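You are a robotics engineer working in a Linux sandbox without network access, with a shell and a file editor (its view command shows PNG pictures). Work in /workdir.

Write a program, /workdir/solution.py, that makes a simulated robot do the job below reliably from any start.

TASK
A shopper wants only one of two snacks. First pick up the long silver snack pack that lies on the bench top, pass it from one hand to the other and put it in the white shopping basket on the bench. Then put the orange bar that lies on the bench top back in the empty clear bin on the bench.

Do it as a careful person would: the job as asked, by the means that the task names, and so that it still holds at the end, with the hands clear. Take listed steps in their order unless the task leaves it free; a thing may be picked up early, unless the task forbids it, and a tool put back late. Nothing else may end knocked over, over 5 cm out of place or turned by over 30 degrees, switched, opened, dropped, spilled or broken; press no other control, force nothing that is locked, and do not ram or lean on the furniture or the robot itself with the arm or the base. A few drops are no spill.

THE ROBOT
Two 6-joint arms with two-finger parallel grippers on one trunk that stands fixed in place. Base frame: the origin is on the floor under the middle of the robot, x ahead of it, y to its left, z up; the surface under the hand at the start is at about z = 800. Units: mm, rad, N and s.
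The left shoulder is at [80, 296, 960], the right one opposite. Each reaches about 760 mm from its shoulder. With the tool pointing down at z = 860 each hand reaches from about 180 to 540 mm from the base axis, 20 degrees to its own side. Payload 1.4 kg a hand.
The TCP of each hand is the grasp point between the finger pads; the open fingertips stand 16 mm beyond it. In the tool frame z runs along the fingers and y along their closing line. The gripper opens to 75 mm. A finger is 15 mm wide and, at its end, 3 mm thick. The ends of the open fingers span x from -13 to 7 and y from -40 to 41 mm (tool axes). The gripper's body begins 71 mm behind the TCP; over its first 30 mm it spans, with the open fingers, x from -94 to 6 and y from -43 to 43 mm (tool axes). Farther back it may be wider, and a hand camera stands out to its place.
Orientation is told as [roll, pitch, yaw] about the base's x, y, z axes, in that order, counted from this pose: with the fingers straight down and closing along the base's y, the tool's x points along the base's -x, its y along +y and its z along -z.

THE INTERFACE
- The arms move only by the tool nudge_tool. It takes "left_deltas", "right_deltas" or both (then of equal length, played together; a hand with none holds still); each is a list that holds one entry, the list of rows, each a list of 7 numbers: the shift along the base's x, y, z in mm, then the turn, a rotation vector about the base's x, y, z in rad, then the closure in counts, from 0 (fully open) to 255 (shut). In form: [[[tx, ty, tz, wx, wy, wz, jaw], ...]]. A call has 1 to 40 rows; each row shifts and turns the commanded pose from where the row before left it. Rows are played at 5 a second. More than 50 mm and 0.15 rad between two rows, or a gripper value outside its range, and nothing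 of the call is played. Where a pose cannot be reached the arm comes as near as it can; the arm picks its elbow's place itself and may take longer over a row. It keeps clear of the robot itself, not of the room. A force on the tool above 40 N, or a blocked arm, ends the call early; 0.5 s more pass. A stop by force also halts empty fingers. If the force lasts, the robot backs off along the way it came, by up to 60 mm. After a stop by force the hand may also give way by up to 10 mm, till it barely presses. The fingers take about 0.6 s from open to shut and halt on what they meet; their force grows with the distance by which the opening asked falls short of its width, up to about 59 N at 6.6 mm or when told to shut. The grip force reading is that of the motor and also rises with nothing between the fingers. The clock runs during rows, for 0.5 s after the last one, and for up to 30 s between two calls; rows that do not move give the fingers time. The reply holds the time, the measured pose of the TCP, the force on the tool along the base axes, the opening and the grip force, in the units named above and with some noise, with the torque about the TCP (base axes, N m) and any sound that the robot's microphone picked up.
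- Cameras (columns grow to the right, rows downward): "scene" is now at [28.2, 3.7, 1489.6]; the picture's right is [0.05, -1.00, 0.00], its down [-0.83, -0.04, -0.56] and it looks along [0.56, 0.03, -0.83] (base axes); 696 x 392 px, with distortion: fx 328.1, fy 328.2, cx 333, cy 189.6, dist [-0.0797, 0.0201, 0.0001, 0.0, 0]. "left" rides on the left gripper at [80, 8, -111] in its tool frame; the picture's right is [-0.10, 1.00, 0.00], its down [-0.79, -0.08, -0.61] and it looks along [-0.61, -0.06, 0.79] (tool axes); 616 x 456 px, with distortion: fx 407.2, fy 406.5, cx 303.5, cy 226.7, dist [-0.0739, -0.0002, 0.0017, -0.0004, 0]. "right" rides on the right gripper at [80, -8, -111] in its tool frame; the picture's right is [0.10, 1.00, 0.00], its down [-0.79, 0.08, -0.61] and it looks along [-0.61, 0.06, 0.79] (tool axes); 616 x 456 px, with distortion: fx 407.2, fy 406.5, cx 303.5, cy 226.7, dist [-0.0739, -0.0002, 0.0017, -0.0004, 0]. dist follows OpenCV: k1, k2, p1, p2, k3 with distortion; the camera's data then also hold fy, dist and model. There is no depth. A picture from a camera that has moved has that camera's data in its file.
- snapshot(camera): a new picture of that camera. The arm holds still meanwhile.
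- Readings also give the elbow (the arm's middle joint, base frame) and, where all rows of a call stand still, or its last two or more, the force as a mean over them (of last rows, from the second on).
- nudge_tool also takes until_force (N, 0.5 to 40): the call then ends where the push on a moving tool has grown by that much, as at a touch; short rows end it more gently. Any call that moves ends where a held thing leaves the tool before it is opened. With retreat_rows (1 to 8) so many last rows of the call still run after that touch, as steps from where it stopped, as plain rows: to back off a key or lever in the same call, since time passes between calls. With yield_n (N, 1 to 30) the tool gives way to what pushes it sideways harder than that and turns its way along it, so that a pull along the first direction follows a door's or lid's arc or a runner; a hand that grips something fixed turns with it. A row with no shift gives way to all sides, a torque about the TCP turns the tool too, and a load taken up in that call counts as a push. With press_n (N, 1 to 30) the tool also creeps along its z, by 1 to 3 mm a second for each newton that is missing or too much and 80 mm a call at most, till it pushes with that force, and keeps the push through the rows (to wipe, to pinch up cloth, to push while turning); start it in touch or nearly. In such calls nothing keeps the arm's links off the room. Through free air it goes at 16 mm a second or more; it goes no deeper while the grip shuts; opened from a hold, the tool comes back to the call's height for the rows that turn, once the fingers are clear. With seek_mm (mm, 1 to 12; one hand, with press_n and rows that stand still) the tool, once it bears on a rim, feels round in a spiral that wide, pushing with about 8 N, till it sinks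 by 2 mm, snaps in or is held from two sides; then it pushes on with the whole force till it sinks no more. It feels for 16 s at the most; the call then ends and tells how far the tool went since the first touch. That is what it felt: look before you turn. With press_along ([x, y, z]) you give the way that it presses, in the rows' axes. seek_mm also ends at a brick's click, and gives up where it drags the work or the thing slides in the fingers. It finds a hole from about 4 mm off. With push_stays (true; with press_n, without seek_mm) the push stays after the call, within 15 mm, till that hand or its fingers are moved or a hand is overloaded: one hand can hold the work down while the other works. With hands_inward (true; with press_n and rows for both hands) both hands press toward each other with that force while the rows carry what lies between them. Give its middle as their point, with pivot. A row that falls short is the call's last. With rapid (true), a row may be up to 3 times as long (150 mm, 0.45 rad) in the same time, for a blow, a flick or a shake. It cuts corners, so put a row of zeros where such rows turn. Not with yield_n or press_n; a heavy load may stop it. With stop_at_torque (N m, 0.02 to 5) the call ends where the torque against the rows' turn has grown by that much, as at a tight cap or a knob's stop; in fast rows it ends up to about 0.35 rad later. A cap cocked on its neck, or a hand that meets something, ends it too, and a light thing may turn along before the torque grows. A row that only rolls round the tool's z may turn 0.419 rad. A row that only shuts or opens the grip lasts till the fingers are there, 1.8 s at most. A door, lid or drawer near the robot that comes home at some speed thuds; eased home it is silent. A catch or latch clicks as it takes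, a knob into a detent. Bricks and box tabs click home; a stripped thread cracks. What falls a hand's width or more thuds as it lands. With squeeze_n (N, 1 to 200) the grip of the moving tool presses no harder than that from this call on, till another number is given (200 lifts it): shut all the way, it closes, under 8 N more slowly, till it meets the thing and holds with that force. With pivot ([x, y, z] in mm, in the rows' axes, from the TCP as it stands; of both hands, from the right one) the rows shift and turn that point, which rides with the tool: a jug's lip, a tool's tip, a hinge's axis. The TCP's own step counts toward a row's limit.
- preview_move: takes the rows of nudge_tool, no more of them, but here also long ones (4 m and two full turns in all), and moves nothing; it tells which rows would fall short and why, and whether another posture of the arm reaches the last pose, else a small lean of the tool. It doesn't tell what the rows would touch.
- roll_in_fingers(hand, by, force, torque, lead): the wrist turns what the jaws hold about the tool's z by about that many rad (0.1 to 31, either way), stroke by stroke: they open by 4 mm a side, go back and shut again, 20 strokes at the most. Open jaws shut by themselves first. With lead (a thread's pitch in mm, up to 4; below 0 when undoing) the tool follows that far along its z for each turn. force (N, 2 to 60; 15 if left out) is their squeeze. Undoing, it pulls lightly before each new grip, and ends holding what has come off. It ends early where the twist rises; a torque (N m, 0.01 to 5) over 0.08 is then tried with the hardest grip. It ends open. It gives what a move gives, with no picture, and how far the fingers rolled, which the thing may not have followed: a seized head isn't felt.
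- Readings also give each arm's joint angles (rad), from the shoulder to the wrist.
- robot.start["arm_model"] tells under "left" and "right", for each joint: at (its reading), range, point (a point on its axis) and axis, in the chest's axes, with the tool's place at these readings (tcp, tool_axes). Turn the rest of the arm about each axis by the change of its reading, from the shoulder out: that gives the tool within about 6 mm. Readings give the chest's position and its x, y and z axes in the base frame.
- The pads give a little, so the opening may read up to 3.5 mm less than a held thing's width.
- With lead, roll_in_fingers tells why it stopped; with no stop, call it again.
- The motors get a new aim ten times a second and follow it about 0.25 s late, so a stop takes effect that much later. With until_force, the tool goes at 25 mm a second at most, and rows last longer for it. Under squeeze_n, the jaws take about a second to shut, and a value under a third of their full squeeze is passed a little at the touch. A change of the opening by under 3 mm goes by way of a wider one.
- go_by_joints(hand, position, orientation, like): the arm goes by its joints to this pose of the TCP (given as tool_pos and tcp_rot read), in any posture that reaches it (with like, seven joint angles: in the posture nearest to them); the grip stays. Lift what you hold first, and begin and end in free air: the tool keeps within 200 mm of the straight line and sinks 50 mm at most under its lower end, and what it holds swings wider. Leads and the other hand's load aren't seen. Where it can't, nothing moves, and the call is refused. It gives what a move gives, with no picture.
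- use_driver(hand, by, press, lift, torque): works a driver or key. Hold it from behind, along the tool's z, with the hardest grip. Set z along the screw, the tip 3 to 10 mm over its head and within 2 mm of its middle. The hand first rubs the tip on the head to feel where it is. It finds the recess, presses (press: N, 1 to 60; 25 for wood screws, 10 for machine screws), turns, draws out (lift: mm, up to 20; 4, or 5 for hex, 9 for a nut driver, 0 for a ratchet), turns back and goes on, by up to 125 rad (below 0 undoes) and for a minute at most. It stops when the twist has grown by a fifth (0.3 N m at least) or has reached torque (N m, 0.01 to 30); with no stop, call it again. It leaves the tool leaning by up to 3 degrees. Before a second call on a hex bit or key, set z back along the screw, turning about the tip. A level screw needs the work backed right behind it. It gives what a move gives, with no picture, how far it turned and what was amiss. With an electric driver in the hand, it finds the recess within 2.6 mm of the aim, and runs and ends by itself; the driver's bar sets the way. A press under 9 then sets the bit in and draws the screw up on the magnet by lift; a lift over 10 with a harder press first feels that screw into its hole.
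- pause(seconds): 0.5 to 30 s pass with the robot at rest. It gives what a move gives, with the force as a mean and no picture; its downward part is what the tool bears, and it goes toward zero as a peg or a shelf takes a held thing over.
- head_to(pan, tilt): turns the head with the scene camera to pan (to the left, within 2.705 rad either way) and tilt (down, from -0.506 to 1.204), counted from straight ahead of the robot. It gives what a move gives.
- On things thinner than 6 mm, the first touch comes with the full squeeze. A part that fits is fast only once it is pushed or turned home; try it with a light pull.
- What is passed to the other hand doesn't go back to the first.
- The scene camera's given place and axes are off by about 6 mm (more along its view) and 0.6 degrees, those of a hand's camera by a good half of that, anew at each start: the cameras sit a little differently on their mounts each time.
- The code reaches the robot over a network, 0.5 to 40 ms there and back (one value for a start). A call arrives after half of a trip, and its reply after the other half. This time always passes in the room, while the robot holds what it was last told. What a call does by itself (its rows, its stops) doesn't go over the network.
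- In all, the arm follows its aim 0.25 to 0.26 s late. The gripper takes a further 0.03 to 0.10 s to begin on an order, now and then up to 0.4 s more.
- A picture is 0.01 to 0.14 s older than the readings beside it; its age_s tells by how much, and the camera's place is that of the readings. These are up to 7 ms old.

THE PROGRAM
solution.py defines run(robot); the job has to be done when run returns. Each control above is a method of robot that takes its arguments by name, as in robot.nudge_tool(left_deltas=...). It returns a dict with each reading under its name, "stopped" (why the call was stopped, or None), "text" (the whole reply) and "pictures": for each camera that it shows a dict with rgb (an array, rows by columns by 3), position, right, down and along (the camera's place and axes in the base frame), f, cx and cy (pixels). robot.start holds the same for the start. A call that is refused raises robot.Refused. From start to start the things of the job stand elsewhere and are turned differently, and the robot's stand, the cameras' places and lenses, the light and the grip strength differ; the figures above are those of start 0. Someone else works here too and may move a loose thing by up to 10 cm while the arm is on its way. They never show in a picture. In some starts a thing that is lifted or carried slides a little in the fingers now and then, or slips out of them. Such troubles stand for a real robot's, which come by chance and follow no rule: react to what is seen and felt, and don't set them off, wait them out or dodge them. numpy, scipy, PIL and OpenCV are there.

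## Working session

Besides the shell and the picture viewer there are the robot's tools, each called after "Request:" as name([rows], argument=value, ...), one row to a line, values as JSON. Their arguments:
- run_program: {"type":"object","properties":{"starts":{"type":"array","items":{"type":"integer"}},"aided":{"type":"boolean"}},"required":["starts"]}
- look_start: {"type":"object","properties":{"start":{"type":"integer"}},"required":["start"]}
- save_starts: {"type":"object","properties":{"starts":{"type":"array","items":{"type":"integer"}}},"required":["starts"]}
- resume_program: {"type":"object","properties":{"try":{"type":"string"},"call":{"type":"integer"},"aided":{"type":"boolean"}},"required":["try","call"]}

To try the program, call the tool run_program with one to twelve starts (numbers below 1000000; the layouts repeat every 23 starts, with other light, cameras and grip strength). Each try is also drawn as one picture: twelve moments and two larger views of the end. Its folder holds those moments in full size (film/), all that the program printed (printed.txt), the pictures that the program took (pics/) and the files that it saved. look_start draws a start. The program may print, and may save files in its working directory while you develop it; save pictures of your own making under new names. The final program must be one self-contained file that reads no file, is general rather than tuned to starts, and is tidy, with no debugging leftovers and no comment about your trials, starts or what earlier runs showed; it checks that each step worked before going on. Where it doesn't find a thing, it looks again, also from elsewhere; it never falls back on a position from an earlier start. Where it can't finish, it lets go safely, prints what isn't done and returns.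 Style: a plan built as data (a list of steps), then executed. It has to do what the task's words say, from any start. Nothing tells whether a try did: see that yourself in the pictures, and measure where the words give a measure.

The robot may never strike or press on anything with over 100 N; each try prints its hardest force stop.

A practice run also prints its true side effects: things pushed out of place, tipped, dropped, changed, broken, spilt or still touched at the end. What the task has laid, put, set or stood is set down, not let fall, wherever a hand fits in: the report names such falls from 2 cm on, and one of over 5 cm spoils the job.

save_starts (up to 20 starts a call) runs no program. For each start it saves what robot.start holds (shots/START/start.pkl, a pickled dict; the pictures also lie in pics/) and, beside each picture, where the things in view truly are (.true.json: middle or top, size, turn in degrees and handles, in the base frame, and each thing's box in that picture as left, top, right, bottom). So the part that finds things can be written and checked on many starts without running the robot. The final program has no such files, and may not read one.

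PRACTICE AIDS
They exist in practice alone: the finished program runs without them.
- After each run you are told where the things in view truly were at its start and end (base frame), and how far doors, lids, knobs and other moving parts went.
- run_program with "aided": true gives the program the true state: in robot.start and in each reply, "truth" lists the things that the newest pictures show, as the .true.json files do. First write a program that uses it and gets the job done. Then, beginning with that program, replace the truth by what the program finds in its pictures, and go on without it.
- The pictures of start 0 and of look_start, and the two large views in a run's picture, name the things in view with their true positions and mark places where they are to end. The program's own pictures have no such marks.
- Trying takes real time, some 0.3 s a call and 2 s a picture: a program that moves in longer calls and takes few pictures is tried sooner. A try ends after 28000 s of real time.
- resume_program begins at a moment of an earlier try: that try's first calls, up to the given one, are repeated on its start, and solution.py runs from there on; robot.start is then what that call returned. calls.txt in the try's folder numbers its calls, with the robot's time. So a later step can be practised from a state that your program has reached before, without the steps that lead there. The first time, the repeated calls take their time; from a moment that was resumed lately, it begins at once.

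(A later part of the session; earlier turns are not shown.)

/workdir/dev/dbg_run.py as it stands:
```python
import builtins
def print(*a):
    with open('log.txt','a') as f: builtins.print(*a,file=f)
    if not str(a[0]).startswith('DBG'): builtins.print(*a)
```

Request:
run_program(starts=[12,38,39,40,41,42,43,44,45], aided=true)

```text
start 12: the program ran to its end; ended at 231 s after 145 calls; force stops 0; side effects: none; picture: runs/015_start12/film.png
truly, at the start (base frame, mm): dried fish pack middle [410.0, -50.0, 810.0], turned -90.0 degrees; bench shopping basket middle [754.0, 287.0, 935.0], turned 15.0 degrees; crisp bar middle [410.0, -270.0, 814.0], turned -90.0 degrees; rose cake bin middle [790.0, -191.0, 862.0], turned -66.0 degrees; calculator middle [400.0, -550.0, 810.0], turned -90.0 degrees; bars key middle [642.0, -468.0, 880.0], slid to -0.0 (shut 0.0, open 3.0); left basket handle middle [551.0, 234.0, 1077.0], turned to -0.0 degrees (shut 0.0, open 120.0); bags key middle [642.0, -518.0, 880.0], slid to -0.0 (shut 0.0, open 3.0); second bench drawer middle [540.0, 154.0, 564.0], slid to 0.0 (shut 0.0, open 455.0)
truly, at the end (base frame, mm): dried fish pack middle [679.0, 283.0, 829.0], turned -13.0 degrees; bench shopping basket middle [753.0, 290.0, 935.0], turned 15.0 degrees; crisp bar middle [744.0, -179.0, 818.0], turned 18.0 degrees; rose cake bin middle [790.0, -191.0, 862.0], turned -66.0 degrees; calculator middle [400.0, -550.0, 810.0], turned -90.0 degrees; left basket handle middle [551.0, 236.0, 1077.0], turned to -0.0 degrees (shut 0.0, open 120.0); bars key middle [642.0, -468.0, 880.0], slid to -0.0 (shut 0.0, open 3.0); right carton flap middle [485.0, 695.0, 1214.0], turned to 12.0 degrees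 (shut 0.0, open 270.0); bags key middle [642.0, -518.0, 880.0], slid to -0.0 (shut 0.0, open 3.0); crackers key middle [642.0, -567.0, 880.0], slid to -0.0 (shut 0.0, open 3.0)
truly, parts that move: bars key slides from 0 (shut) to 3 (open) mm: -0 at the start, -0 to -0 on the way, -0 at the end; left basket handle turns from 0 (shut) to 120 (open) degrees: -0 at the start, -0 to 0.9 on the way, -0 at the end; bags key slides from 0 (shut) to 3 (open) mm: -0 at the start, -0 to -0 on the way, -0 at the end; second bench drawer slides from 0 (shut) to 455 (open) mm: 0 at the start, 0 to 0 on the way, 0 at the end; right carton flap turns from 0 (shut) to 270 (open) degrees: 12 at the start, 12 to 12 on the way, 12 at the end; crackers key slides from 0 (shut) to 3 (open) mm: -0 at the start, -0 to -0 on the way, -0 at the end; right basket handle turns from 0 (shut) to 120 (open) degrees: -0 at the start, -0 to -0 on the way, -0 at the end; third bench drawer slides from 0 (shut) to 455 (open) mm: 0 at the start, 0 to 0 on the way, 0 at the end
Done: the silver pack is in the basket and the orange bar in the bin.

start 38: the program ran to its end; ended at 243 s after 154 calls; force stops 0; side effects: none; picture: runs/015_start38/film.png
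truly, at the start (base frame, mm): dried fish pack middle [460.0, -100.0, 810.0], turned -90.0 degrees; bench shopping basket middle [728.0, 248.0, 935.0], turned -53.0 degrees; crisp bar middle [460.0, -320.0, 814.0], turned -90.0 degrees; rose cake bin middle [769.0, -270.0, 862.0], turned -90.0 degrees; calculator middle [450.0, -600.0, 810.0], turned -90.0 degrees; left basket handle middle [602.0, 415.0, 1077.0], turned to -0.0 degrees (shut 0.0, open 120.0); top bench drawer middle [590.0, 104.0, 686.0], slid to 0.0 (shut 0.0, open 455.0)
truly, at the end (base frame, mm): dried fish pack middle [658.0, 279.0, 829.0], turned 10.0 degrees; bench shopping basket middle [733.0, 253.0, 935.0], turned -52.0 degrees; crisp bar middle [726.0, -309.0, 818.0], turned -167.0 degrees; rose cake bin middle [769.0, -270.0, 862.0], turned -90.0 degrees; calculator middle [450.0, -600.0, 810.0], turned -90.0 degrees; left basket handle middle [603.0, 417.0, 1077.0], turned to -0.0 degrees (shut 0.0, open 120.0); right carton flap middle [535.0, 645.0, 1214.0], turned to 12.0 degrees (shut 0.0, open 270.0)
truly, parts that move: left basket handle turns from 0 (shut) to 120 (open) degrees: -0 at the start, -0 to 0.2 on the way, -0 at the end; top bench drawer slides from 0 (shut) to 455 (open) mm: 0 at the start, 0 to 0 on the way, 0 at the end; right carton flap turns from 0 (shut) to 270 (open) degrees: 12 at the start, 12 to 12 on the way, 12 at the end; second bench drawer slides from 0 (shut) to 455 (open) mm: 0 at the start, 0 to 0 on the way, 0 at the end; right basket handle turns from 0 (shut) to 120 (open) degrees: -0 at the start, -0 to -0 on the way, -0 at the end; front carton flap turns from 0 (shut) to 270 (open) degrees: 12 at the start, 12 to 12 on the way, 12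 at the end; third bench drawer slides from 0 (shut) to 455 (open) mm: 0 at the start, 0 to 0 on the way, 0 at the end; bars key slides from 0 (shut) to 3 (open) mm: -0 at the start, -0 to -0 on the way, -0 at the end
Done: the silver pack is in the basket and the orange bar in the bin.

start 39: the program ran to its end; ended at 245 s after 148 calls; force stops 0; side effects: none; picture: runs/015_start39/film.png
truly, at the start (base frame, mm): dried fish pack middle [410.0, -50.0, 810.0], turned -90.0 degrees; bench shopping basket middle [678.0, 304.0, 935.0], turned -108.0 degrees; crisp bar middle [410.0, -270.0, 814.0], turned -90.0 degrees; rose cake bin middle [723.0, -234.0, 862.0], turned 107.0 degrees; calculator middle [400.0, -550.0, 810.0], turned -90.0 degrees; right basket handle middle [612.0, 105.0, 1077.0], turned to -0.0 degrees (shut 0.0, open 120.0); second bench drawer middle [540.0, 154.0, 564.0], slid to 0.0 (shut 0.0, open 455.0)
truly, at the end (base frame, mm): dried fish pack middle [617.0, 236.0, 829.0], turned 16.0 degrees; bench shopping basket middle [675.0, 293.0, 935.0], turned -111.0 degrees; crisp bar middle [708.0, -188.0, 818.0], turned -17.0 degrees; rose cake bin middle [723.0, -234.0, 862.0], turned 107.0 degrees; calculator middle [400.0, -550.0, 810.0], turned -90.0 degrees; bars key middle [642.0, -468.0, 880.0], slid to -0.0 (shut 0.0, open 3.0); bags key middle [642.0, -518.0, 880.0], slid to -0.0 (shut 0.0, open 3.0); right carton flap middle [485.0, 695.0, 1214.0], turned to 12.0 degrees (shut 0.0, open 270.0); crackers key middle [642.0, -567.0, 880.0], slid to -0.0 (shut 0.0, open 3.0)
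truly, parts that move: right basket handle turns from 0 (shut) to 120 (open) degrees: -0 at the start, -0 to -0 on the way, -0 at the end; second bench drawer slides from 0 (shut) to 455 (open) mm: 0 at the start, 0 to 0 on the way, 0 at the end; right carton flap turns from 0 (shut) to 270 (open) degrees: 12 at the start, 12 to 12 on the way, 12 at the end; bars key slides from 0 (shut) to 3 (open) mm: -0 at the start, -0 to -0 on the way, -0 at the end; bags key slides from 0 (shut) to 3 (open) mm: -0 at the start, -0 to -0 on the way, -0 at the end; crackers key slides from 0 (shut) to 3 (open) mm: -0 at the start, -0 to -0 on the way, -0 at the end; left basket handle turns from 0 (shut) to 120 (open) degrees: -0 at the start, -0 to -0 on the way, -0 at the end; third bench drawer slides from 0 (shut) to 455 (open) mm: 0 at the start, 0 to 0 on the way, 0 at the end
Done: the silver pack is in the basket and the orange bar in the bin.

start 40: the program ran to its end; ended at 192 s after 125 calls; force stops 0; side effects: none; picture: runs/015_start40/film.png
truly, at the start (base frame, mm): dried fish pack middle [360.0, 0.0, 810.0], turned -90.0 degrees; bench shopping basket middle [516.0, 288.0, 935.0], turned 170.0 degrees; crisp bar middle [360.0, -220.0, 814.0], turned -90.0 degrees; rose cake bin middle [672.0, -188.0, 862.0], turned 83.0 degrees; right basket handle middle [310.0, 325.0, 1077.0], turned to -0.0 degrees (shut 0.0, open 120.0); calculator middle [350.0, -500.0, 810.0], turned -90.0 degrees; bags key middle [592.0, -468.0, 880.0], slid to -0.0 (shut 0.0, open 3.0); crackers key middle [592.0, -517.0, 880.0], slid to -0.0 (shut 0.0, open 3.0); second bench drawer middle [490.0, 204.0, 564.0], slid to 0.0 (shut 0.0, open 455.0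); left basket handle middle [722.0, 251.0, 1077.0], turned to -0.0 degrees (shut 0.0, open 120.0); price scale middle [761.0, -590.0, 992.0], turned -90.0 degrees
truly, at the end (base frame, mm): dried fish pack middle [459.0, 344.0, 829.0], turned -74.0 degrees; bench shopping basket middle [516.0, 288.0, 935.0], turned 170.0 degrees; crisp bar middle [742.0, -203.0, 818.0], turned -100.0 degrees; rose cake bin middle [672.0, -188.0, 862.0], turned 83.0 degrees; right basket handle middle [310.0, 325.0, 1077.0], turned to -0.0 degrees (shut 0.0, open 120.0); calculator middle [350.0, -500.0, 810.0], turned -90.0 degrees; bars key middle [592.0, -418.0, 880.0], slid to -0.0 (shut 0.0, open 3.0); right carton flap middle [435.0, 745.0, 1214.0], turned to 12.0 degrees (shut 0.0, open 270.0); bags key middle [592.0, -468.0, 880.0], slid to -0.0 (shut 0.0, open 3.0); crackers key middle [592.0, -517.0, 880.0], slid to -0.0 (shut 0.0, open 3.0); tare key middle [592.0, -567.0, 880.0], slid to -0.0 (shut 0.0, open 3.0); print key middle [592.0, -616.0, 880.0], slid to -0.0 (shut 0.0, open 3.0)
truly, parts that move: right basket handle turns from 0 (shut) to 120 (open) degrees: -0 at the start, -0 to -0 on the way, -0 at the end; bags key slides from 0 (shut) to 3 (open) mm: -0 at the start, -0 to -0 on the way, -0 at the end; crackers key slides from 0 (shut) to 3 (open) mm: -0 at the start, -0 to -0 on the way, -0 at the end; second bench drawer slides from 0 (shut) to 455 (open) mm: 0 at the start, 0 to 0 on the way, 0 at the end; left basket handle turns from 0 (shut) to 120 (open) degrees: -0 at the start, -0 to -0 on the way, -0 at the end; right carton flap turns from 0 (shut) to 270 (open) degrees: 12 at the start, 12 to 12 on the way, 12 at the end; bars key slides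 from 0 (shut) to 3 (open) mm: -0 at the start, -0 to -0 on the way, -0 at the end; tare key slides from 0 (shut) to 3 (open) mm: -0 at the start, -0 to -0 on the way, -0 at the end
Done: the silver pack is in the basket and the orange bar in the bin.

start 41: the program ran to its end; ended at 229 s after 144 calls; force stops 0; side effects: none; picture: runs/015_start41/film.png
truly, at the start (base frame, mm): dried fish pack middle [410.0, 0.0, 810.0], turned -90.0 degrees; bench shopping basket middle [587.0, 374.0, 935.0], turned -102.0 degrees; crisp bar middle [410.0, -220.0, 814.0], turned -90.0 degrees; rose cake bin middle [772.0, -170.0, 862.0], turned -104.0 degrees; calculator middle [400.0, -500.0, 810.0], turned -90.0 degrees; bags key middle [642.0, -468.0, 880.0], slid to -0.0 (shut 0.0, open 3.0); crackers key middle [642.0, -517.0, 880.0], slid to -0.0 (shut 0.0, open 3.0); left basket handle middle [631.0, 579.0, 1077.0], turned to -0.0 degrees (shut 0.0, open 120.0); right carton flap middle [485.0, 745.0, 1214.0], turned to 12.0 degrees (shut 0.0, open 270.0); right basket handle middle [543.0, 169.0, 1077.0], turned to -0.0 degrees (shut 0.0, open 120.0); left bench cupboard door middle [349.0, -405.0, 457.0], turned to 0.0 degrees (shut 0.0, open 108.0)
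truly, at the end (base frame, mm): dried fish pack middle [594.0, 337.0, 829.0], turned 132.0 degrees; bench shopping basket middle [585.0, 376.0, 935.0], turned -101.0 degrees; crisp bar middle [719.0, -192.0, 818.0], turned -179.0 degrees; rose cake bin middle [772.0, -170.0, 862.0], turned -104.0 degrees; calculator middle [400.0, -500.0, 810.0], turned -90.0 degrees; right basket handle middle [544.0, 171.0, 1077.0], turned to -0.0 degrees (shut 0.0, open 120.0); bars key middle [642.0, -418.0, 880.0], slid to -0.0 (shut 0.0, open 3.0); bags key middle [642.0, -468.0, 880.0], slid to -0.0 (shut 0.0, open 3.0); left basket handle middle [626.0, 581.0, 1077.0], turned to -0.0 degrees (shut 0.0, open 120.0); crackers key middle [642.0, -517.0, 880.0], slid to -0.0 (shut 0.0, open 3.0); tare key middle [642.0, -567.0, 880.0], slid to -0.0 (shut 0.0, open 3.0)
truly, parts that move: bags key slides from 0 (shut) to 3 (open) mm: -0 at the start, -0 to -0 on the way, -0 at the end; crackers key slides from 0 (shut) to 3 (open) mm: -0 at the start, -0 to -0 on the way, -0 at the end; left basket handle turns from 0 (shut) to 120 (open) degrees: -0 at the start, -0 to -0 on the way, -0 at the end; right carton flap turns from 0 (shut) to 270 (open) degrees: 12 at the start, 12 to 12 on the way, 12 at the end; right basket handle turns from 0 (shut) to 120 (open) degrees: -0 at the start, -0 to -0 on the way, -0 at the end; left bench cupboard door turns from 0 (shut) to 108 (open) degrees: 0 at the start, 0 to 0 on the way, 0 at the end; bars key slides from 0 (shut) to 3 (open) mm: -0 at the start, -0 to -0 on the way, -0 at the end; tare key slides from 0 (shut) to 3 (open) mm: -0 at the start, -0 to -0 on the way, -0 at the end
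Done: the silver pack is in the basket and the orange bar in the bin.

start 42: the program ran to its end; ended at 249 s after 149 calls; force stops 0; side effects: none; picture: runs/015_start42/film.png
truly, at the start (base frame, mm): dried fish pack middle [410.0, -50.0, 810.0], turned -90.0 degrees; bench shopping basket middle [789.0, 250.0, 935.0], turned 65.0 degrees; crisp bar middle [410.0, -270.0, 814.0], turned -90.0 degrees; rose cake bin middle [687.0, -251.0, 862.0], turned -98.0 degrees; calculator middle [400.0, -550.0, 810.0], turned -90.0 degrees; bars key middle [642.0, -468.0, 880.0], slid to -0.0 (shut 0.0, open 3.0); bags key middle [642.0, -518.0, 880.0], slid to -0.0 (shut 0.0, open 3.0); second bench drawer middle [540.0, 154.0, 564.0], slid to 0.0 (shut 0.0, open 455.0); left basket handle middle [702.0, 60.0, 1077.0], turned to -0.0 degrees (shut 0.0, open 120.0)
truly, at the end (base frame, mm): dried fish pack middle [734.0, 194.0, 829.0], turned 8.0 degrees; bench shopping basket middle [792.0, 239.0, 935.0], turned 64.0 degrees; crisp bar middle [739.0, -250.0, 818.0], turned -74.0 degrees; rose cake bin middle [687.0, -251.0, 862.0], turned -98.0 degrees; calculator middle [400.0, -550.0, 810.0], turned -90.0 degrees; bars key middle [642.0, -468.0, 880.0], slid to -0.0 (shut 0.0, open 3.0); bags key middle [642.0, -518.0, 880.0], slid to -0.0 (shut 0.0, open 3.0); right carton flap middle [485.0, 695.0, 1214.0], turned to 12.0 degrees (shut 0.0, open 270.0); crackers key middle [642.0, -567.0, 880.0], slid to -0.0 (shut 0.0, open 3.0)
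truly, parts that move: bars key slides from 0 (shut) to 3 (open) mm: -0 at the start, -0 to -0 on the way, -0 at the end; bags key slides from 0 (shut) to 3 (open) mm: -0 at the start, -0 to -0 on the way, -0 at the end; second bench drawer slides from 0 (shut) to 455 (open) mm: 0 at the start, 0 to 0 on the way, 0 at the end; left basket handle turns from 0 (shut) to 120 (open) degrees: -0 at the start, -0 to -0 on the way, -0 at the end; right carton flap turns from 0 (shut) to 270 (open) degrees: 12 at the start, 12 to 12 on the way, 12 at the end; crackers key slides from 0 (shut) to 3 (open) mm: -0 at the start, -0 to -0 on the way, -0 at the end; right basket handle turns from 0 (shut) to 120 (open) degrees: -0 at the start, -0 to -0 on the way, -0 at the end; third bench drawer slides from 0 (shut) to 455 (open) mm: 0 at the start, 0 to 0 on the way, 0 at the end
Done: the silver pack is in the basket and the orange bar in the bin.

start 43: the program ran to its end; ended at 220 s after 141 calls; force stops 0; side effects: none; picture: runs/015_start43/film.png
truly, at the start (base frame, mm): dried fish pack middle [410.0, -50.0, 810.0], turned -90.0 degrees; bench shopping basket middle [552.0, 238.0, 935.0], turned 90.0 degrees; crisp bar middle [410.0, -270.0, 814.0], turned -90.0 degrees; rose cake bin middle [768.0, -222.0, 862.0], turned 114.0 degrees; calculator middle [400.0, -550.0, 810.0], turned -90.0 degrees; bars key middle [642.0, -468.0, 880.0], slid to -0.0 (shut 0.0, open 3.0); right basket handle middle [551.0, 447.0, 1077.0], turned to -0.0 degrees (shut 0.0, open 120.0); bags key middle [642.0, -518.0, 880.0], slid to -0.0 (shut 0.0, open 3.0); right carton flap middle [485.0, 695.0, 1214.0], turned to 12.0 degrees (shut 0.0, open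 270.0); left basket handle middle [553.0, 29.0, 1077.0], turned to -0.0 degrees (shut 0.0, open 120.0)
truly, at the end (base frame, mm): dried fish pack middle [592.0, 309.0, 829.0], turned -151.0 degrees; bench shopping basket middle [544.0, 230.0, 935.0], turned 87.0 degrees; crisp bar middle [702.0, -198.0, 818.0], turned 11.0 degrees; rose cake bin middle [768.0, -222.0, 862.0], turned 114.0 degrees; calculator middle [400.0, -550.0, 810.0], turned -90.0 degrees; right basket handle middle [556.0, 439.0, 1077.0], turned to -0.0 degrees (shut 0.0, open 120.0); bars key middle [642.0, -468.0, 880.0], slid to -0.0 (shut 0.0, open 3.0); right carton flap middle [485.0, 695.0, 1214.0], turned to 12.0 degrees (shut 0.0, open 270.0); bags key middle [642.0, -518.0, 880.0], slid to -0.0 (shut 0.0, open 3.0); crackers key middle [642.0, -567.0, 880.0], slid to -0.0 (shut 0.0, open 3.0)
truly, parts that move: bars key slides from 0 (shut) to 3 (open) mm: -0 at the start, -0 to -0 on the way, -0 at the end; right basket handle turns from 0 (shut) to 120 (open) degrees: -0 at the start, -0 to -0 on the way, -0 at the end; bags key slides from 0 (shut) to 3 (open) mm: -0 at the start, -0 to -0 on the way, -0 at the end; right carton flap turns from 0 (shut) to 270 (open) degrees: 12 at the start, 12 to 12 on the way, 12 at the end; left basket handle turns from 0 (shut) to 120 (open) degrees: -0 at the start, -0 to -0 on the way, -0 at the end; crackers key slides from 0 (shut) to 3 (open) mm: -0 at the start, -0 to -0 on the way, -0 at the end; second bench drawer slides from 0 (shut) to 455 (open) mm: 0 at the start, 0 to 0 on the way, 0 at the end; third bench drawer slides from 0 (shut) to 455 (open) mm: 0 at the start, 0 to 0 on the way, 0 at the end
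Done: the silver pack is in the basket and the orange bar in the bin.

start 44: the program ran to its end; ended at 264 s after 155 calls; force stops 0; side effects: none; picture: runs/015_start44/film.png
truly, at the start (base frame, mm): dried fish pack middle [410.0, -50.0, 810.0], turned -90.0 degrees; bench shopping basket middle [682.0, 164.0, 935.0], turned 1.0 degrees; crisp bar middle [410.0, -270.0, 814.0], turned -90.0 degrees; rose cake bin middle [719.0, -220.0, 862.0], turned -90.0 degrees; calculator middle [400.0, -550.0, 810.0], turned -90.0 degrees; bars key middle [642.0, -468.0, 880.0], slid to -0.0 (shut 0.0, open 3.0); bags key middle [642.0, -518.0, 880.0], slid to -0.0 (shut 0.0, open 3.0); left basket handle middle [473.0, 162.0, 1077.0], turned to -0.0 degrees (shut 0.0, open 120.0); second bench drawer middle [540.0, 154.0, 564.0], slid to 0.0 (shut 0.0, open 455.0)
truly, at the end (base frame, mm): dried fish pack middle [614.0, 131.0, 829.0], turned 40.0 degrees; bench shopping basket middle [691.0, 150.0, 935.0], turned -4.0 degrees; crisp bar middle [677.0, -268.0, 818.0], turned -163.0 degrees; rose cake bin middle [719.0, -220.0, 862.0], turned -90.0 degrees; calculator middle [400.0, -550.0, 810.0], turned -90.0 degrees; left basket handle middle [482.0, 164.0, 1077.0], turned to -0.0 degrees (shut 0.0, open 120.0); bars key middle [642.0, -468.0, 880.0], slid to -0.0 (shut 0.0, open 3.0); bags key middle [642.0, -518.0, 880.0], slid to -0.0 (shut 0.0, open 3.0); right carton flap middle [485.0, 695.0, 1214.0], turned to 12.0 degrees (shut 0.0, open 270.0); crackers key middle [642.0, -567.0, 880.0], slid to -0.0 (shut 0.0, open 3.0)
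truly, parts that move: bars key slides from 0 (shut) to 3 (open) mm: -0 at the start, -0 to -0 on the way, -0 at the end; bags key slides from 0 (shut) to 3 (open) mm: -0 at the start, -0 to -0 on the way, -0 at the end; left basket handle turns from 0 (shut) to 120 (open) degrees: -0 at the start, -0 to 1.7 on the way, -0 at the end; second bench drawer slides from 0 (shut) to 455 (open) mm: 0 at the start, 0 to 0 on the way, 0 at the end; right carton flap turns from 0 (shut) to 270 (open) degrees: 12 at the start, 12 to 12 on the way, 12 at the end; crackers key slides from 0 (shut) to 3 (open) mm: -0 at the start, -0 to -0 on the way, -0 at the end; right basket handle turns from 0 (shut) to 120 (open) degrees: -0 at the start, -0 to -0 on the way, -0 at the end; third bench drawer slides from 0 (shut) to 455 (open) mm: 0 at the start, 0 to 0 on the way, 0 at the end
Done: the silver pack is in the basket and the orange bar in the bin.

start 45: the program ran to its end; ended at 257 s after 170 calls; force stops 5, the hardest at 40 N; side effects: none; picture: runs/015_start45/film.png
truly, at the start (base frame, mm): dried fish pack middle [510.0, -50.0, 810.0], turned -90.0 degrees; bench shopping basket middle [705.0, 308.0, 935.0], turned 135.0 degrees; crisp bar middle [510.0, -270.0, 814.0], turned -90.0 degrees; rose cake bin middle [819.0, -220.0, 862.0], turned -90.0 degrees; calculator middle [500.0, -550.0, 810.0], turned -90.0 degrees; right basket handle middle [557.0, 457.0, 1077.0], turned to -0.0 degrees (shut 0.0, open 120.0); top bench drawer middle [640.0, 154.0, 686.0], slid to 0.0 (shut 0.0, open 455.0)
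truly, at the end (base frame, mm): dried fish pack middle [659.0, 371.0, 829.0], turned -85.0 degrees; bench shopping basket middle [700.0, 296.0, 935.0], turned 132.0 degrees; crisp bar middle [496.0, -246.0, 814.0], turned -94.0 degrees; rose cake bin middle [819.0, -220.0, 862.0], turned -90.0 degrees; right basket handle middle [559.0, 451.0, 1077.0], turned to -0.0 degrees (shut 0.0, open 120.0); calculator middle [500.0, -550.0, 810.0], turned -90.0 degrees
truly, parts that move: right basket handle turns from 0 (shut) to 120 (open) degrees: -0 at the start, -0 to -0 on the way, -0 at the end; top bench drawer slides from 0 (shut) to 455 (open) mm: 0 at the start, 0 to 0 on the way, 0 at the end; second bench drawer slides from 0 (shut) to 455 (open) mm: 0 at the start, 0 to 0 on the way, 0 at the end; right carton flap turns from 0 (shut) to 270 (open) degrees: 12 at the start, 12 to 12 on the way, 12 at the end; left basket handle turns from 0 (shut) to 120 (open) degrees: -0 at the start, -0 to -0 on the way, -0 at the end; bars key slides from 0 (shut) to 3 (open) mm: -0 at the start, -0 to -0 on the way, -0 at the end; bags key slides from 0 (shut) to 3 (open) mm: -0 at the start, -0 to -0 on the way, -0 at the end; crackers key slides from 0 (shut) to 3 (open) mm: -0 at the start, -0 to -0 on the way, -0 at the end
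Setback on the way to put the bar in the bin: the right hand stopped early: stopped in row 7 (right hand): the force on the tool passed its limit at 40 N (the readings are from after the stop); the commanded pose is now the measured one.
Setback on the way to put the bar in the bin: the right hand stopped early: stopped in row 5 (right hand): the force on the tool passed its limit at 40 N (the readings are from after the stop); the commanded pose is now the measured one.
Setback on the way to put the bar in the bin: the right hand stopped early: stopped in row 8 (right hand): the force on the tool passed its limit at 40 N (the readings are from after the stop); the commanded pose is now the measured one.
Setback on the way to put the bar in the bin: the right hand stopped early: stopped in row 2 (right hand): the force on the tool passed its limit at 40 N (the readings are from after the stop); the commanded pose is now the measured one.
Setback on the way to put the bar in the bin: the right hand stopped early: stopped in row 3 (right hand): the force on the tool passed its limit at 40 N (the readings are from after the stop); the commanded pose is now the measured one.
Not done: put the bar in the bin
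```

```bash
cd /workdir/dev; python dig.py 015
```

```text
015_start12 draw 180/31|again [ 3.31 -0.01]|lay 15|down 830.0 lag[ 6 1 19]|in 1184|again [2.5 0. ]|lay 13|down 833.0 lag[ 3 -1 11]|in 4480|DONE 
    fits .97 .98 .91 .91 .91 .91 .94 .73 .94 .97 .98 .93 .91 .91 .94 routes 64 26 26 18 38 33 46 26 26 xylag (12, '70.5 bring the basket')
015_start38 draw 180/32|again [1.61 0.01]|lay 32|down 829.0 lag[ 4 -1 20]|in 880|again [3.54 0. ]|lay 11|down 827.0 lag[ 4 2 15]|in 3360|DONE 
    fits .97 .97 .9 .88 .89 .91 .95 .97 .98 .98 .98 .91 .92 .92 .91 routes 16 22 22 23 52 41 42 44 22 22 61 33 xylag (10, '68.3 bring the basket')
015_start39 draw 150/30|again [ 4.58 -0. ]|lay 23|down 829.0 lag[ 6 -2 18]|in 1424|again [3.54 0. ]|lay 14|down 833.0 lag[ 5 2 18]|in 5120|DONE 
    fits .97 .96 .93 .94 .95 .93 .92 .73 .95 .92 .97 .94 .91 .89 .94 routes 44 25 25 7 35 39 45 44 25 25 52 35 xylag (12, '176.1 have the basket')
015_start40 draw 0/14|again [2.69 0.01]|lay 19|down 831.0 lag[ 7 4 18]|in 1408|again [6.42 0.03]|lay -1|down 831.0 lag[ 4 3 17]|in 1040|DONE 
    fits .97 .94 .91 .94 .93 .94 .92 .97 .94 .95 .82 .91 .91 .87 routes -9 47 23 5 40 27 45 43 xylag (8, '121.2 put the pack')
015_start41 draw 60/24|again [ 2.66 -0. ]|lay 17|down 829.0 lag[ 5 1 15]|in 2208|again [3.77 0.03]|lay 15|down 831.0 lag[3 3 9]|in 3904|DONE 
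    fits .98 .98 .92 .94 .91 .89 .93 .93 .92 .7 .97 .89 .93 .93 .89 routes 55 23 23 21 40 34 47 23 23 xylag (9, '68.1 bring the basket')
015_start42 draw 300/41|again [ 3.97 -0.01]|lay 15|down 829.0 lag[ 3 -3 17]|in 1488|again [7.07 0. ]|lay -1|down 833.0 lag[ 6 2 13]|in 2224|DONE 
    fits .98 .95 .88 .86 .67 .35 .85 .76 .97 .96 .97 .86 .93 .92 .9 routes 36 25 25 22 29 23 43 45 25 25 39 xylag (9, '183.8 have the basket')
015_start43 draw 60/24|<88.8 left hand out of reach, approached as far as the arm can: row 3 (row 3: the arm can't take that pose from this posture; short by 9.0 mm and 0.087 rad)>|again [1.31 0.01]|lay 23|down 837.0 lag[ 3 -2 11]|in 2656|again [5.68 0.03]|lay 10|down 827.0 lag[ 5 0 16]|in 2256|DONE 
    fits .98 .97 .86 .87 .73 .79 .63 .68 .97 .95 .97 .89 .93 .91 .93 routes 25 25 38 19 76 25 40 25 25 69 xylag (14, '155.3 have the basket')
015_start44 draw 120/26|again [ 1.97 -0. ]|lay 16|down 830.0 lag[ 4 -2 15]|in 1968|again [5. 0.]|lay 5|down 823.0 lag[ 4 2 11]|in 3312|DONE 
    fits .98 .97 .85 .84 .85 .86 .95 .93 .94 .97 .98 .9 .93 .92 .93 routes 29 39 26 26 26 13 42 26 39 26 26 17 17 59 xylag (14, '70.0 bring the basket')
015_start45 draw 180/32|again [1.58 0.01]|lay 18|down 829.0 lag[ 7 2 18]|in 1488|again [5. 0.]|lay 16|<214.6 stopped in row 7 (right hand): the force on the tool passed its limit at 40 N (the readings are from after the stop); the commanded pose is now the me>|!!Setback on the way to put the bar in the bin: the right hand stopped early: stopped in row 7 (right hand): the force on the tool passed its limit at 40 N (the readings are from after the stop); the commanded pose is now the measured one.|<217.8 stopped in row 5 (right hand): the force on the tool passed its limit at 40 N (the readings are from after the stop); the commanded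 pose is now the me>|!!Setback on the way to put the bar in the bin: the right hand stopped early: stopped in row 5 (right hand): the force on the tool passed its limit at 40 N (the readings are from after the stop); the commanded pose is now the measured one.|<221.7 stopped in row 8 (right hand): the force on the tool passed its limit at 40 N (the readings are from after the stop); the commanded pose is now the me>|!!Setback on the way to put the bar in the bin: the right hand stopped early: stopped in row 8 (right hand): the force on the tool passed its limit at 40 N (the readings are from after the stop); the commanded pose is now the measured one.|<224.8 stops so far: 3, the hardest at 40 N>|again [0. 0.]|lay 18|<227.4 stopped in row 2 (right hand): the force on the tool passed its limit at 40 N (the readings are from after the stop); the commanded pose is now the me>|!!Setback on the way to put the bar in the bin: the right hand stopped early: stopped in row 2 (right hand): the force on the tool passed its limit at 40 N (the readings are from after the stop); the commanded pose is now the measured one.|<230.6 stopped in row 3 (right hand): the force on the tool passed its limit at 40 N (the readings are from after the stop); the commanded pose is now the me>|!!Setback on the way to put the bar in the bin: the right hand stopped early: stopped in row 3 (right hand): the force on the tool passed its limit at 40 N (the readings are from after the stop); the commanded pose is now the measured one.|<237.9 stops so far: 5, the hardest at 40 N>|<239.8 stops so far: 5, the hardest at 40 N>|<240.5 stops so far: 5, the hardest at 40 N>|<241.2 stops so far: 5, the hardest at 40 N>|<241.9 stops so far: 5, the hardest at 40 N>|<242.6 stops so far: 5, the hardest at 40 N>|<243.3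 stops so far: 5, the hardest at 40 N>|<244.0 stops so far: 5, the hardest at 40 N>|<244.7 stops so far: 5, the hardest at 40 N>|<245.4 stops so far: 5, the hardest at 40 N>|<246.1 stops so far: 5, the hardest at 40 N>|<246.8 stops so far: 5, the hardest at 40 N>|<247.5 stops so far: 5, the hardest at 40 N>|<248.2 stops so far: 5, the hardest at 40 N>|down 825.0 lag[ 9 1 43]|<249.1 stops so far: 5, the hardest at 40 N>|<250.4 stops so far: 5, the hardest at 40 N>|<253.5 stops so far: 5, the hardest at 40 N>|<256.9 stops so far: 5, the hardest at 40 N>|!!resync right [ 4.32 -1.17 27.92]|!!Not done: put the bar in the bin 
    fits .97 .94 .89 .88 .94 .94 .89 .91 .92 .98 .98 .95 .94 .93 .84 .81 .89 .87 .88 .89 routes 10 36 23 23 3 27 21 23 23 45 xylag (29, '107.0 pass the pack')
```

```bash
cd /workdir/dev; wc -l src/*; cat build.sh; cat src/a_head.py src/b_geom.py src/c_arm.py
```

```text
   21 src/a_head.py
   72 src/b_geom.py
   98 src/c_arm.py
   64 src/d_things.py
  275 src/e_see.py
  182 src/f_plan.py
  120 src/g_rig.py
  326 src/h_job.py
 1158 total
#!/bin/bash
cd /workdir/dev
if [ "$1" = final ]; then cat src/*.py | grep -v DBG | cat -s > /tmp/x.py; cat src/*.py | grep -v DBG | python -c "
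import sys,re
s=re.sub(r'\n{4,}','\n\n\n',sys.stdin.read()).rstrip()+'\n'
open('/workdir/solution.py','w').write(s)"
else cat src/*.py dbg.py dbg_run.py > ../solution.py; fi
python -m py_compile ../solution.py && wc -l ../solution.py
"""Put the silver snack pack in the basket by way of both hands, then the orange bar in the clear bin.

Lengths are in mm and angles in rad, in the base frame. A pose is a pair (position, rotation matrix).
"""
from collections import namedtuple

import cv2
import numpy as np
from scipy.optimize import least_squares
from scipy.spatial import cKDTree
from scipy.spatial.transform import Rotation

BENCH = 800.0
UP = np.array([0.0, 0.0, 1.0])
SIDES = {"left": 1.0, "right": -1.0}


class Setback(Exception):
    """A step did not have the effect that it should have."""


# ---------------------------------------------------------------- geometry

def turn(axis, angle):
    """Rotation matrices about the x, y or z axis."""
    angle = np.asarray(angle, float)
    m = np.zeros(angle.shape + (3, 3))
    j, k = (axis + 1) % 3, (axis + 2) % 3
    m[..., axis, axis] = 1
    m[..., j, j] = m[..., k, k] = np.cos(angle)
    m[..., k, j] = np.sin(angle)
    m[..., j, k] = -np.sin(angle)
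    return m


def transposed(r):
    return np.swapaxes(r, -1, -2)


def rotvec(r):
    return Rotation.from_matrix(r).as_rotvec()


def rotmat(v):
    return Rotation.from_rotvec(v).as_matrix()


def compose(a, b):
    return a[0] + (a[1] @ np.asarray(b[0], float)[..., None])[..., 0], a[1] @ b[1]


def inverse(a):
    return -(transposed(a[1]) @ a[0][..., None])[..., 0], transposed(a[1])


def shifted(a, offset):
    """The pose moved along its own axes."""
    return compose(a, (offset, np.eye(3)))


def placed(a, points):
    """Points given in the frame of a pose, in the frame that the pose is given in."""
    return a[0][..., None, :] + np.asarray(points, float) @ transposed(a[1])


def length(v):
    return np.linalg.norm(v, axis=-1)


def short(value, wanted):
    """By how much a value falls short of the wanted one."""
    return np.maximum(wanted - value, 0)


def evolve(cost, low, high, size=80, rounds=100, seeds=None):
    """Minimise a cost that takes many candidates at once, by differential evolution."""
    rng = np.random.default_rng(0)
    x = rng.uniform(low, high, (size * 6 if seeds is None else size, len(low)))
    if seeds is not None:
        x = np.vstack([x, np.clip(seeds, low, high)])
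    c = cost(x)
    keep = np.argsort(c)[:size]
    x, c = x[keep], c[keep]
    for _ in range(rounds):
        a, b = rng.integers(size, size=(2, size))
        best = np.argsort(c)[rng.integers(size // 6, size=size)]
        y = np.clip(x + rng.uniform(0.4, 0.9, (size, 1)) * (x[best] - x + x[a] - x[b]), low, high)
        d = cost(y)
        better = d < c
        x[better], c[better] = y[better], d[better]
    return x[c.argmin()], c.min()


# ---------------------------------------------------------------- the arms

# A posture is [yaw, shoulder, elbow, wrist pitch, wrist swing, roll], signed alike for both arms.
# Its bounds lie a little inside the joints' ends and keep the elbow from locking straight.
LOW = np.array([-1.7, -1.2, 0.50, -1.47, -1.35, -2.0])
HIGH = np.array([1.7, 1.9, 2.85, 1.49, 1.35, 2.0])
UPPER_ARM = np.array([0, 0, 264.0])
FOREARM = np.array([245.0, 0, 60])
WRIST_LINK = 74.0
SHOULDER_OFFSET = 20.0
WRIST_IN_TOOL = np.array([-44.0, 0, -166.3])
FLANGE = np.array([[0.0, 0, 1], [0, 1, 0], [-1, 0, 0]])
FINGERS_DOWN = np.diag([-1.0, 1, -1])
WIDE_OPEN = 75.0


def root(side):
    return np.array([60.0, 300 * SIDES[side], 960])


def links(side, q):
    """The poses of upper arm, forearm, wrist and tool."""
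    r = turn(2, q[..., 0])
    upper = root(side) + r[..., 0] * SHOULDER_OFFSET, r @ turn(1, q[..., 1])
    fore = compose(upper, (UPPER_ARM, turn(1, q[..., 2] - np.pi / 2)))
    wrist = compose(fore, (FOREARM, turn(1, q[..., 3])))
    hand = compose(wrist, ((WRIST_LINK, 0, 0), turn(2, q[..., 4]) @ turn(0, q[..., 5]) @ FLANGE))
    return upper, fore, wrist, shifted(hand, -WRIST_IN_TOOL)


def tool_pose(side, q):
    return links(side, q)[-1]


def posture(side, pose):
    """The posture that gives a tool pose; it lies outside the bounds where the pose is out of reach."""
    c = shifted(pose, WRIST_IN_TOOL)[0] - root(side)
    yaw = np.arctan2(c[..., 1], c[..., 0])
    m = turn(2, -yaw) @ pose[1] @ FLANGE.T
    pitch = np.arctan2(-m[..., 2, 0], m[..., 0, 0])
    swing = np.arcsin(np.clip(m[..., 1, 0], -1, 1))
    roll = np.arctan2(-m[..., 1, 2], m[..., 1, 1])
    x = length(c[..., :2]) - SHOULDER_OFFSET - WRIST_LINK * np.cos(pitch)
    z = c[..., 2] + WRIST_LINK * np.sin(pitch)
    a, b = length(UPPER_ARM), length(FOREARM)
    bend = np.arccos(np.clip((x * x + z * z - a * a - b * b) / (2 * a * b), -1, 1))
    shoulder = np.arctan2(x, z) - np.arctan2(b * np.sin(bend), a + b * np.cos(bend))
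    elbow = bend + np.arctan2(FOREARM[2], FOREARM[0]) - short(a + b, np.hypot(x, z)) / 100
    return np.stack([yaw, shoulder, elbow, pitch - shoulder - elbow + np.pi / 2, swing, roll], -1)


def overreach(q):
    return (short(q, LOW) + short(HIGH, q)).sum(-1)


def raised(side, q, height):
    """The posture with the whole arm swung up about the shoulder, so that the tool rises by a height."""
    out = length((tool_pose(side, q)[0] - root(side))[..., :2]) - SHOULDER_OFFSET
    return q - np.multiply.outer(height / np.maximum(out, 200), [0, 1, 0, 0, 0, 0])


# The robot's shape, as beads [x, y, z, radius] in the frames of its links.
ARM_BEADS = [np.linspace([0, 0, 160, 40], [0, 0, 264, 42], 3),
             np.array([[x, y, min(0.6 * x, 36), 23] for x in range(0, 251, 25) for y in (-26, 26)]),
             np.array([[0, 0, 0, 38], [35, 0, 30, 30], [74, 0, 66, 38.0]])]


def hand_beads(gap):
    parts = [np.linspace([-44, 0, -185, 32], [-44, 0, -115, 32], 4),
             np.linspace([10, 0, -120, 12], [45, 0, -120, 12], 2), [[84, 0, -118, 24], [-85, 0, -108, 18]]]
    for s in (-1, 1):
        y = s * gap / 2
        parts += [np.linspace([-3, y + s, 8, 8], [-7, y + 4 * s, -56, 13], 4),
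                  np.linspace([-22, y + 2 * s, -14, 9], [-78, y + 4 * s, -66, 14], 3),
                  np.linspace([-8, 32 * s, -85, 16], [-80, 32 * s, -85, 16], 3), [[-44, y + 10 * s, -74, 16]]]
    return np.vstack(parts)


def body(side, q, hand):
    """The middles and radii of the beads of an arm with the given hand; the hand's come last."""
    sets = ARM_BEADS + [hand]
    middles = [placed(link, beads[:, :3]) for link, beads in zip(links(side, q), sets)]
    return np.concatenate(middles, -2), np.concatenate([beads[:, 3] for beads in sets])


def rods(side, q):
    """A coarse shape of an arm, as rods (end, end, radius)."""
    upper, fore, wrist, tool = links(side, q)
    back, front, stalk, camera = placed(tool, [(-44, 0, -170), (-25, 0, -40), (0, 0, -118), (84, 0, -118)])
    return [(upper[0], fore[0], 45), (shifted(fore, (0, 0, 50))[0], wrist[0], 50), (back, front, 70), (stalk, camera, 25),
            (wrist[0], shifted(wrist, (74, 0, 66))[0], 40)]


def rod_distance(points, a, b, radius):
    d, axis = points - a, b - a
    return length(d - np.clip(d @ axis / (axis @ axis), 0, 1)[..., None] * axis) - radius
```

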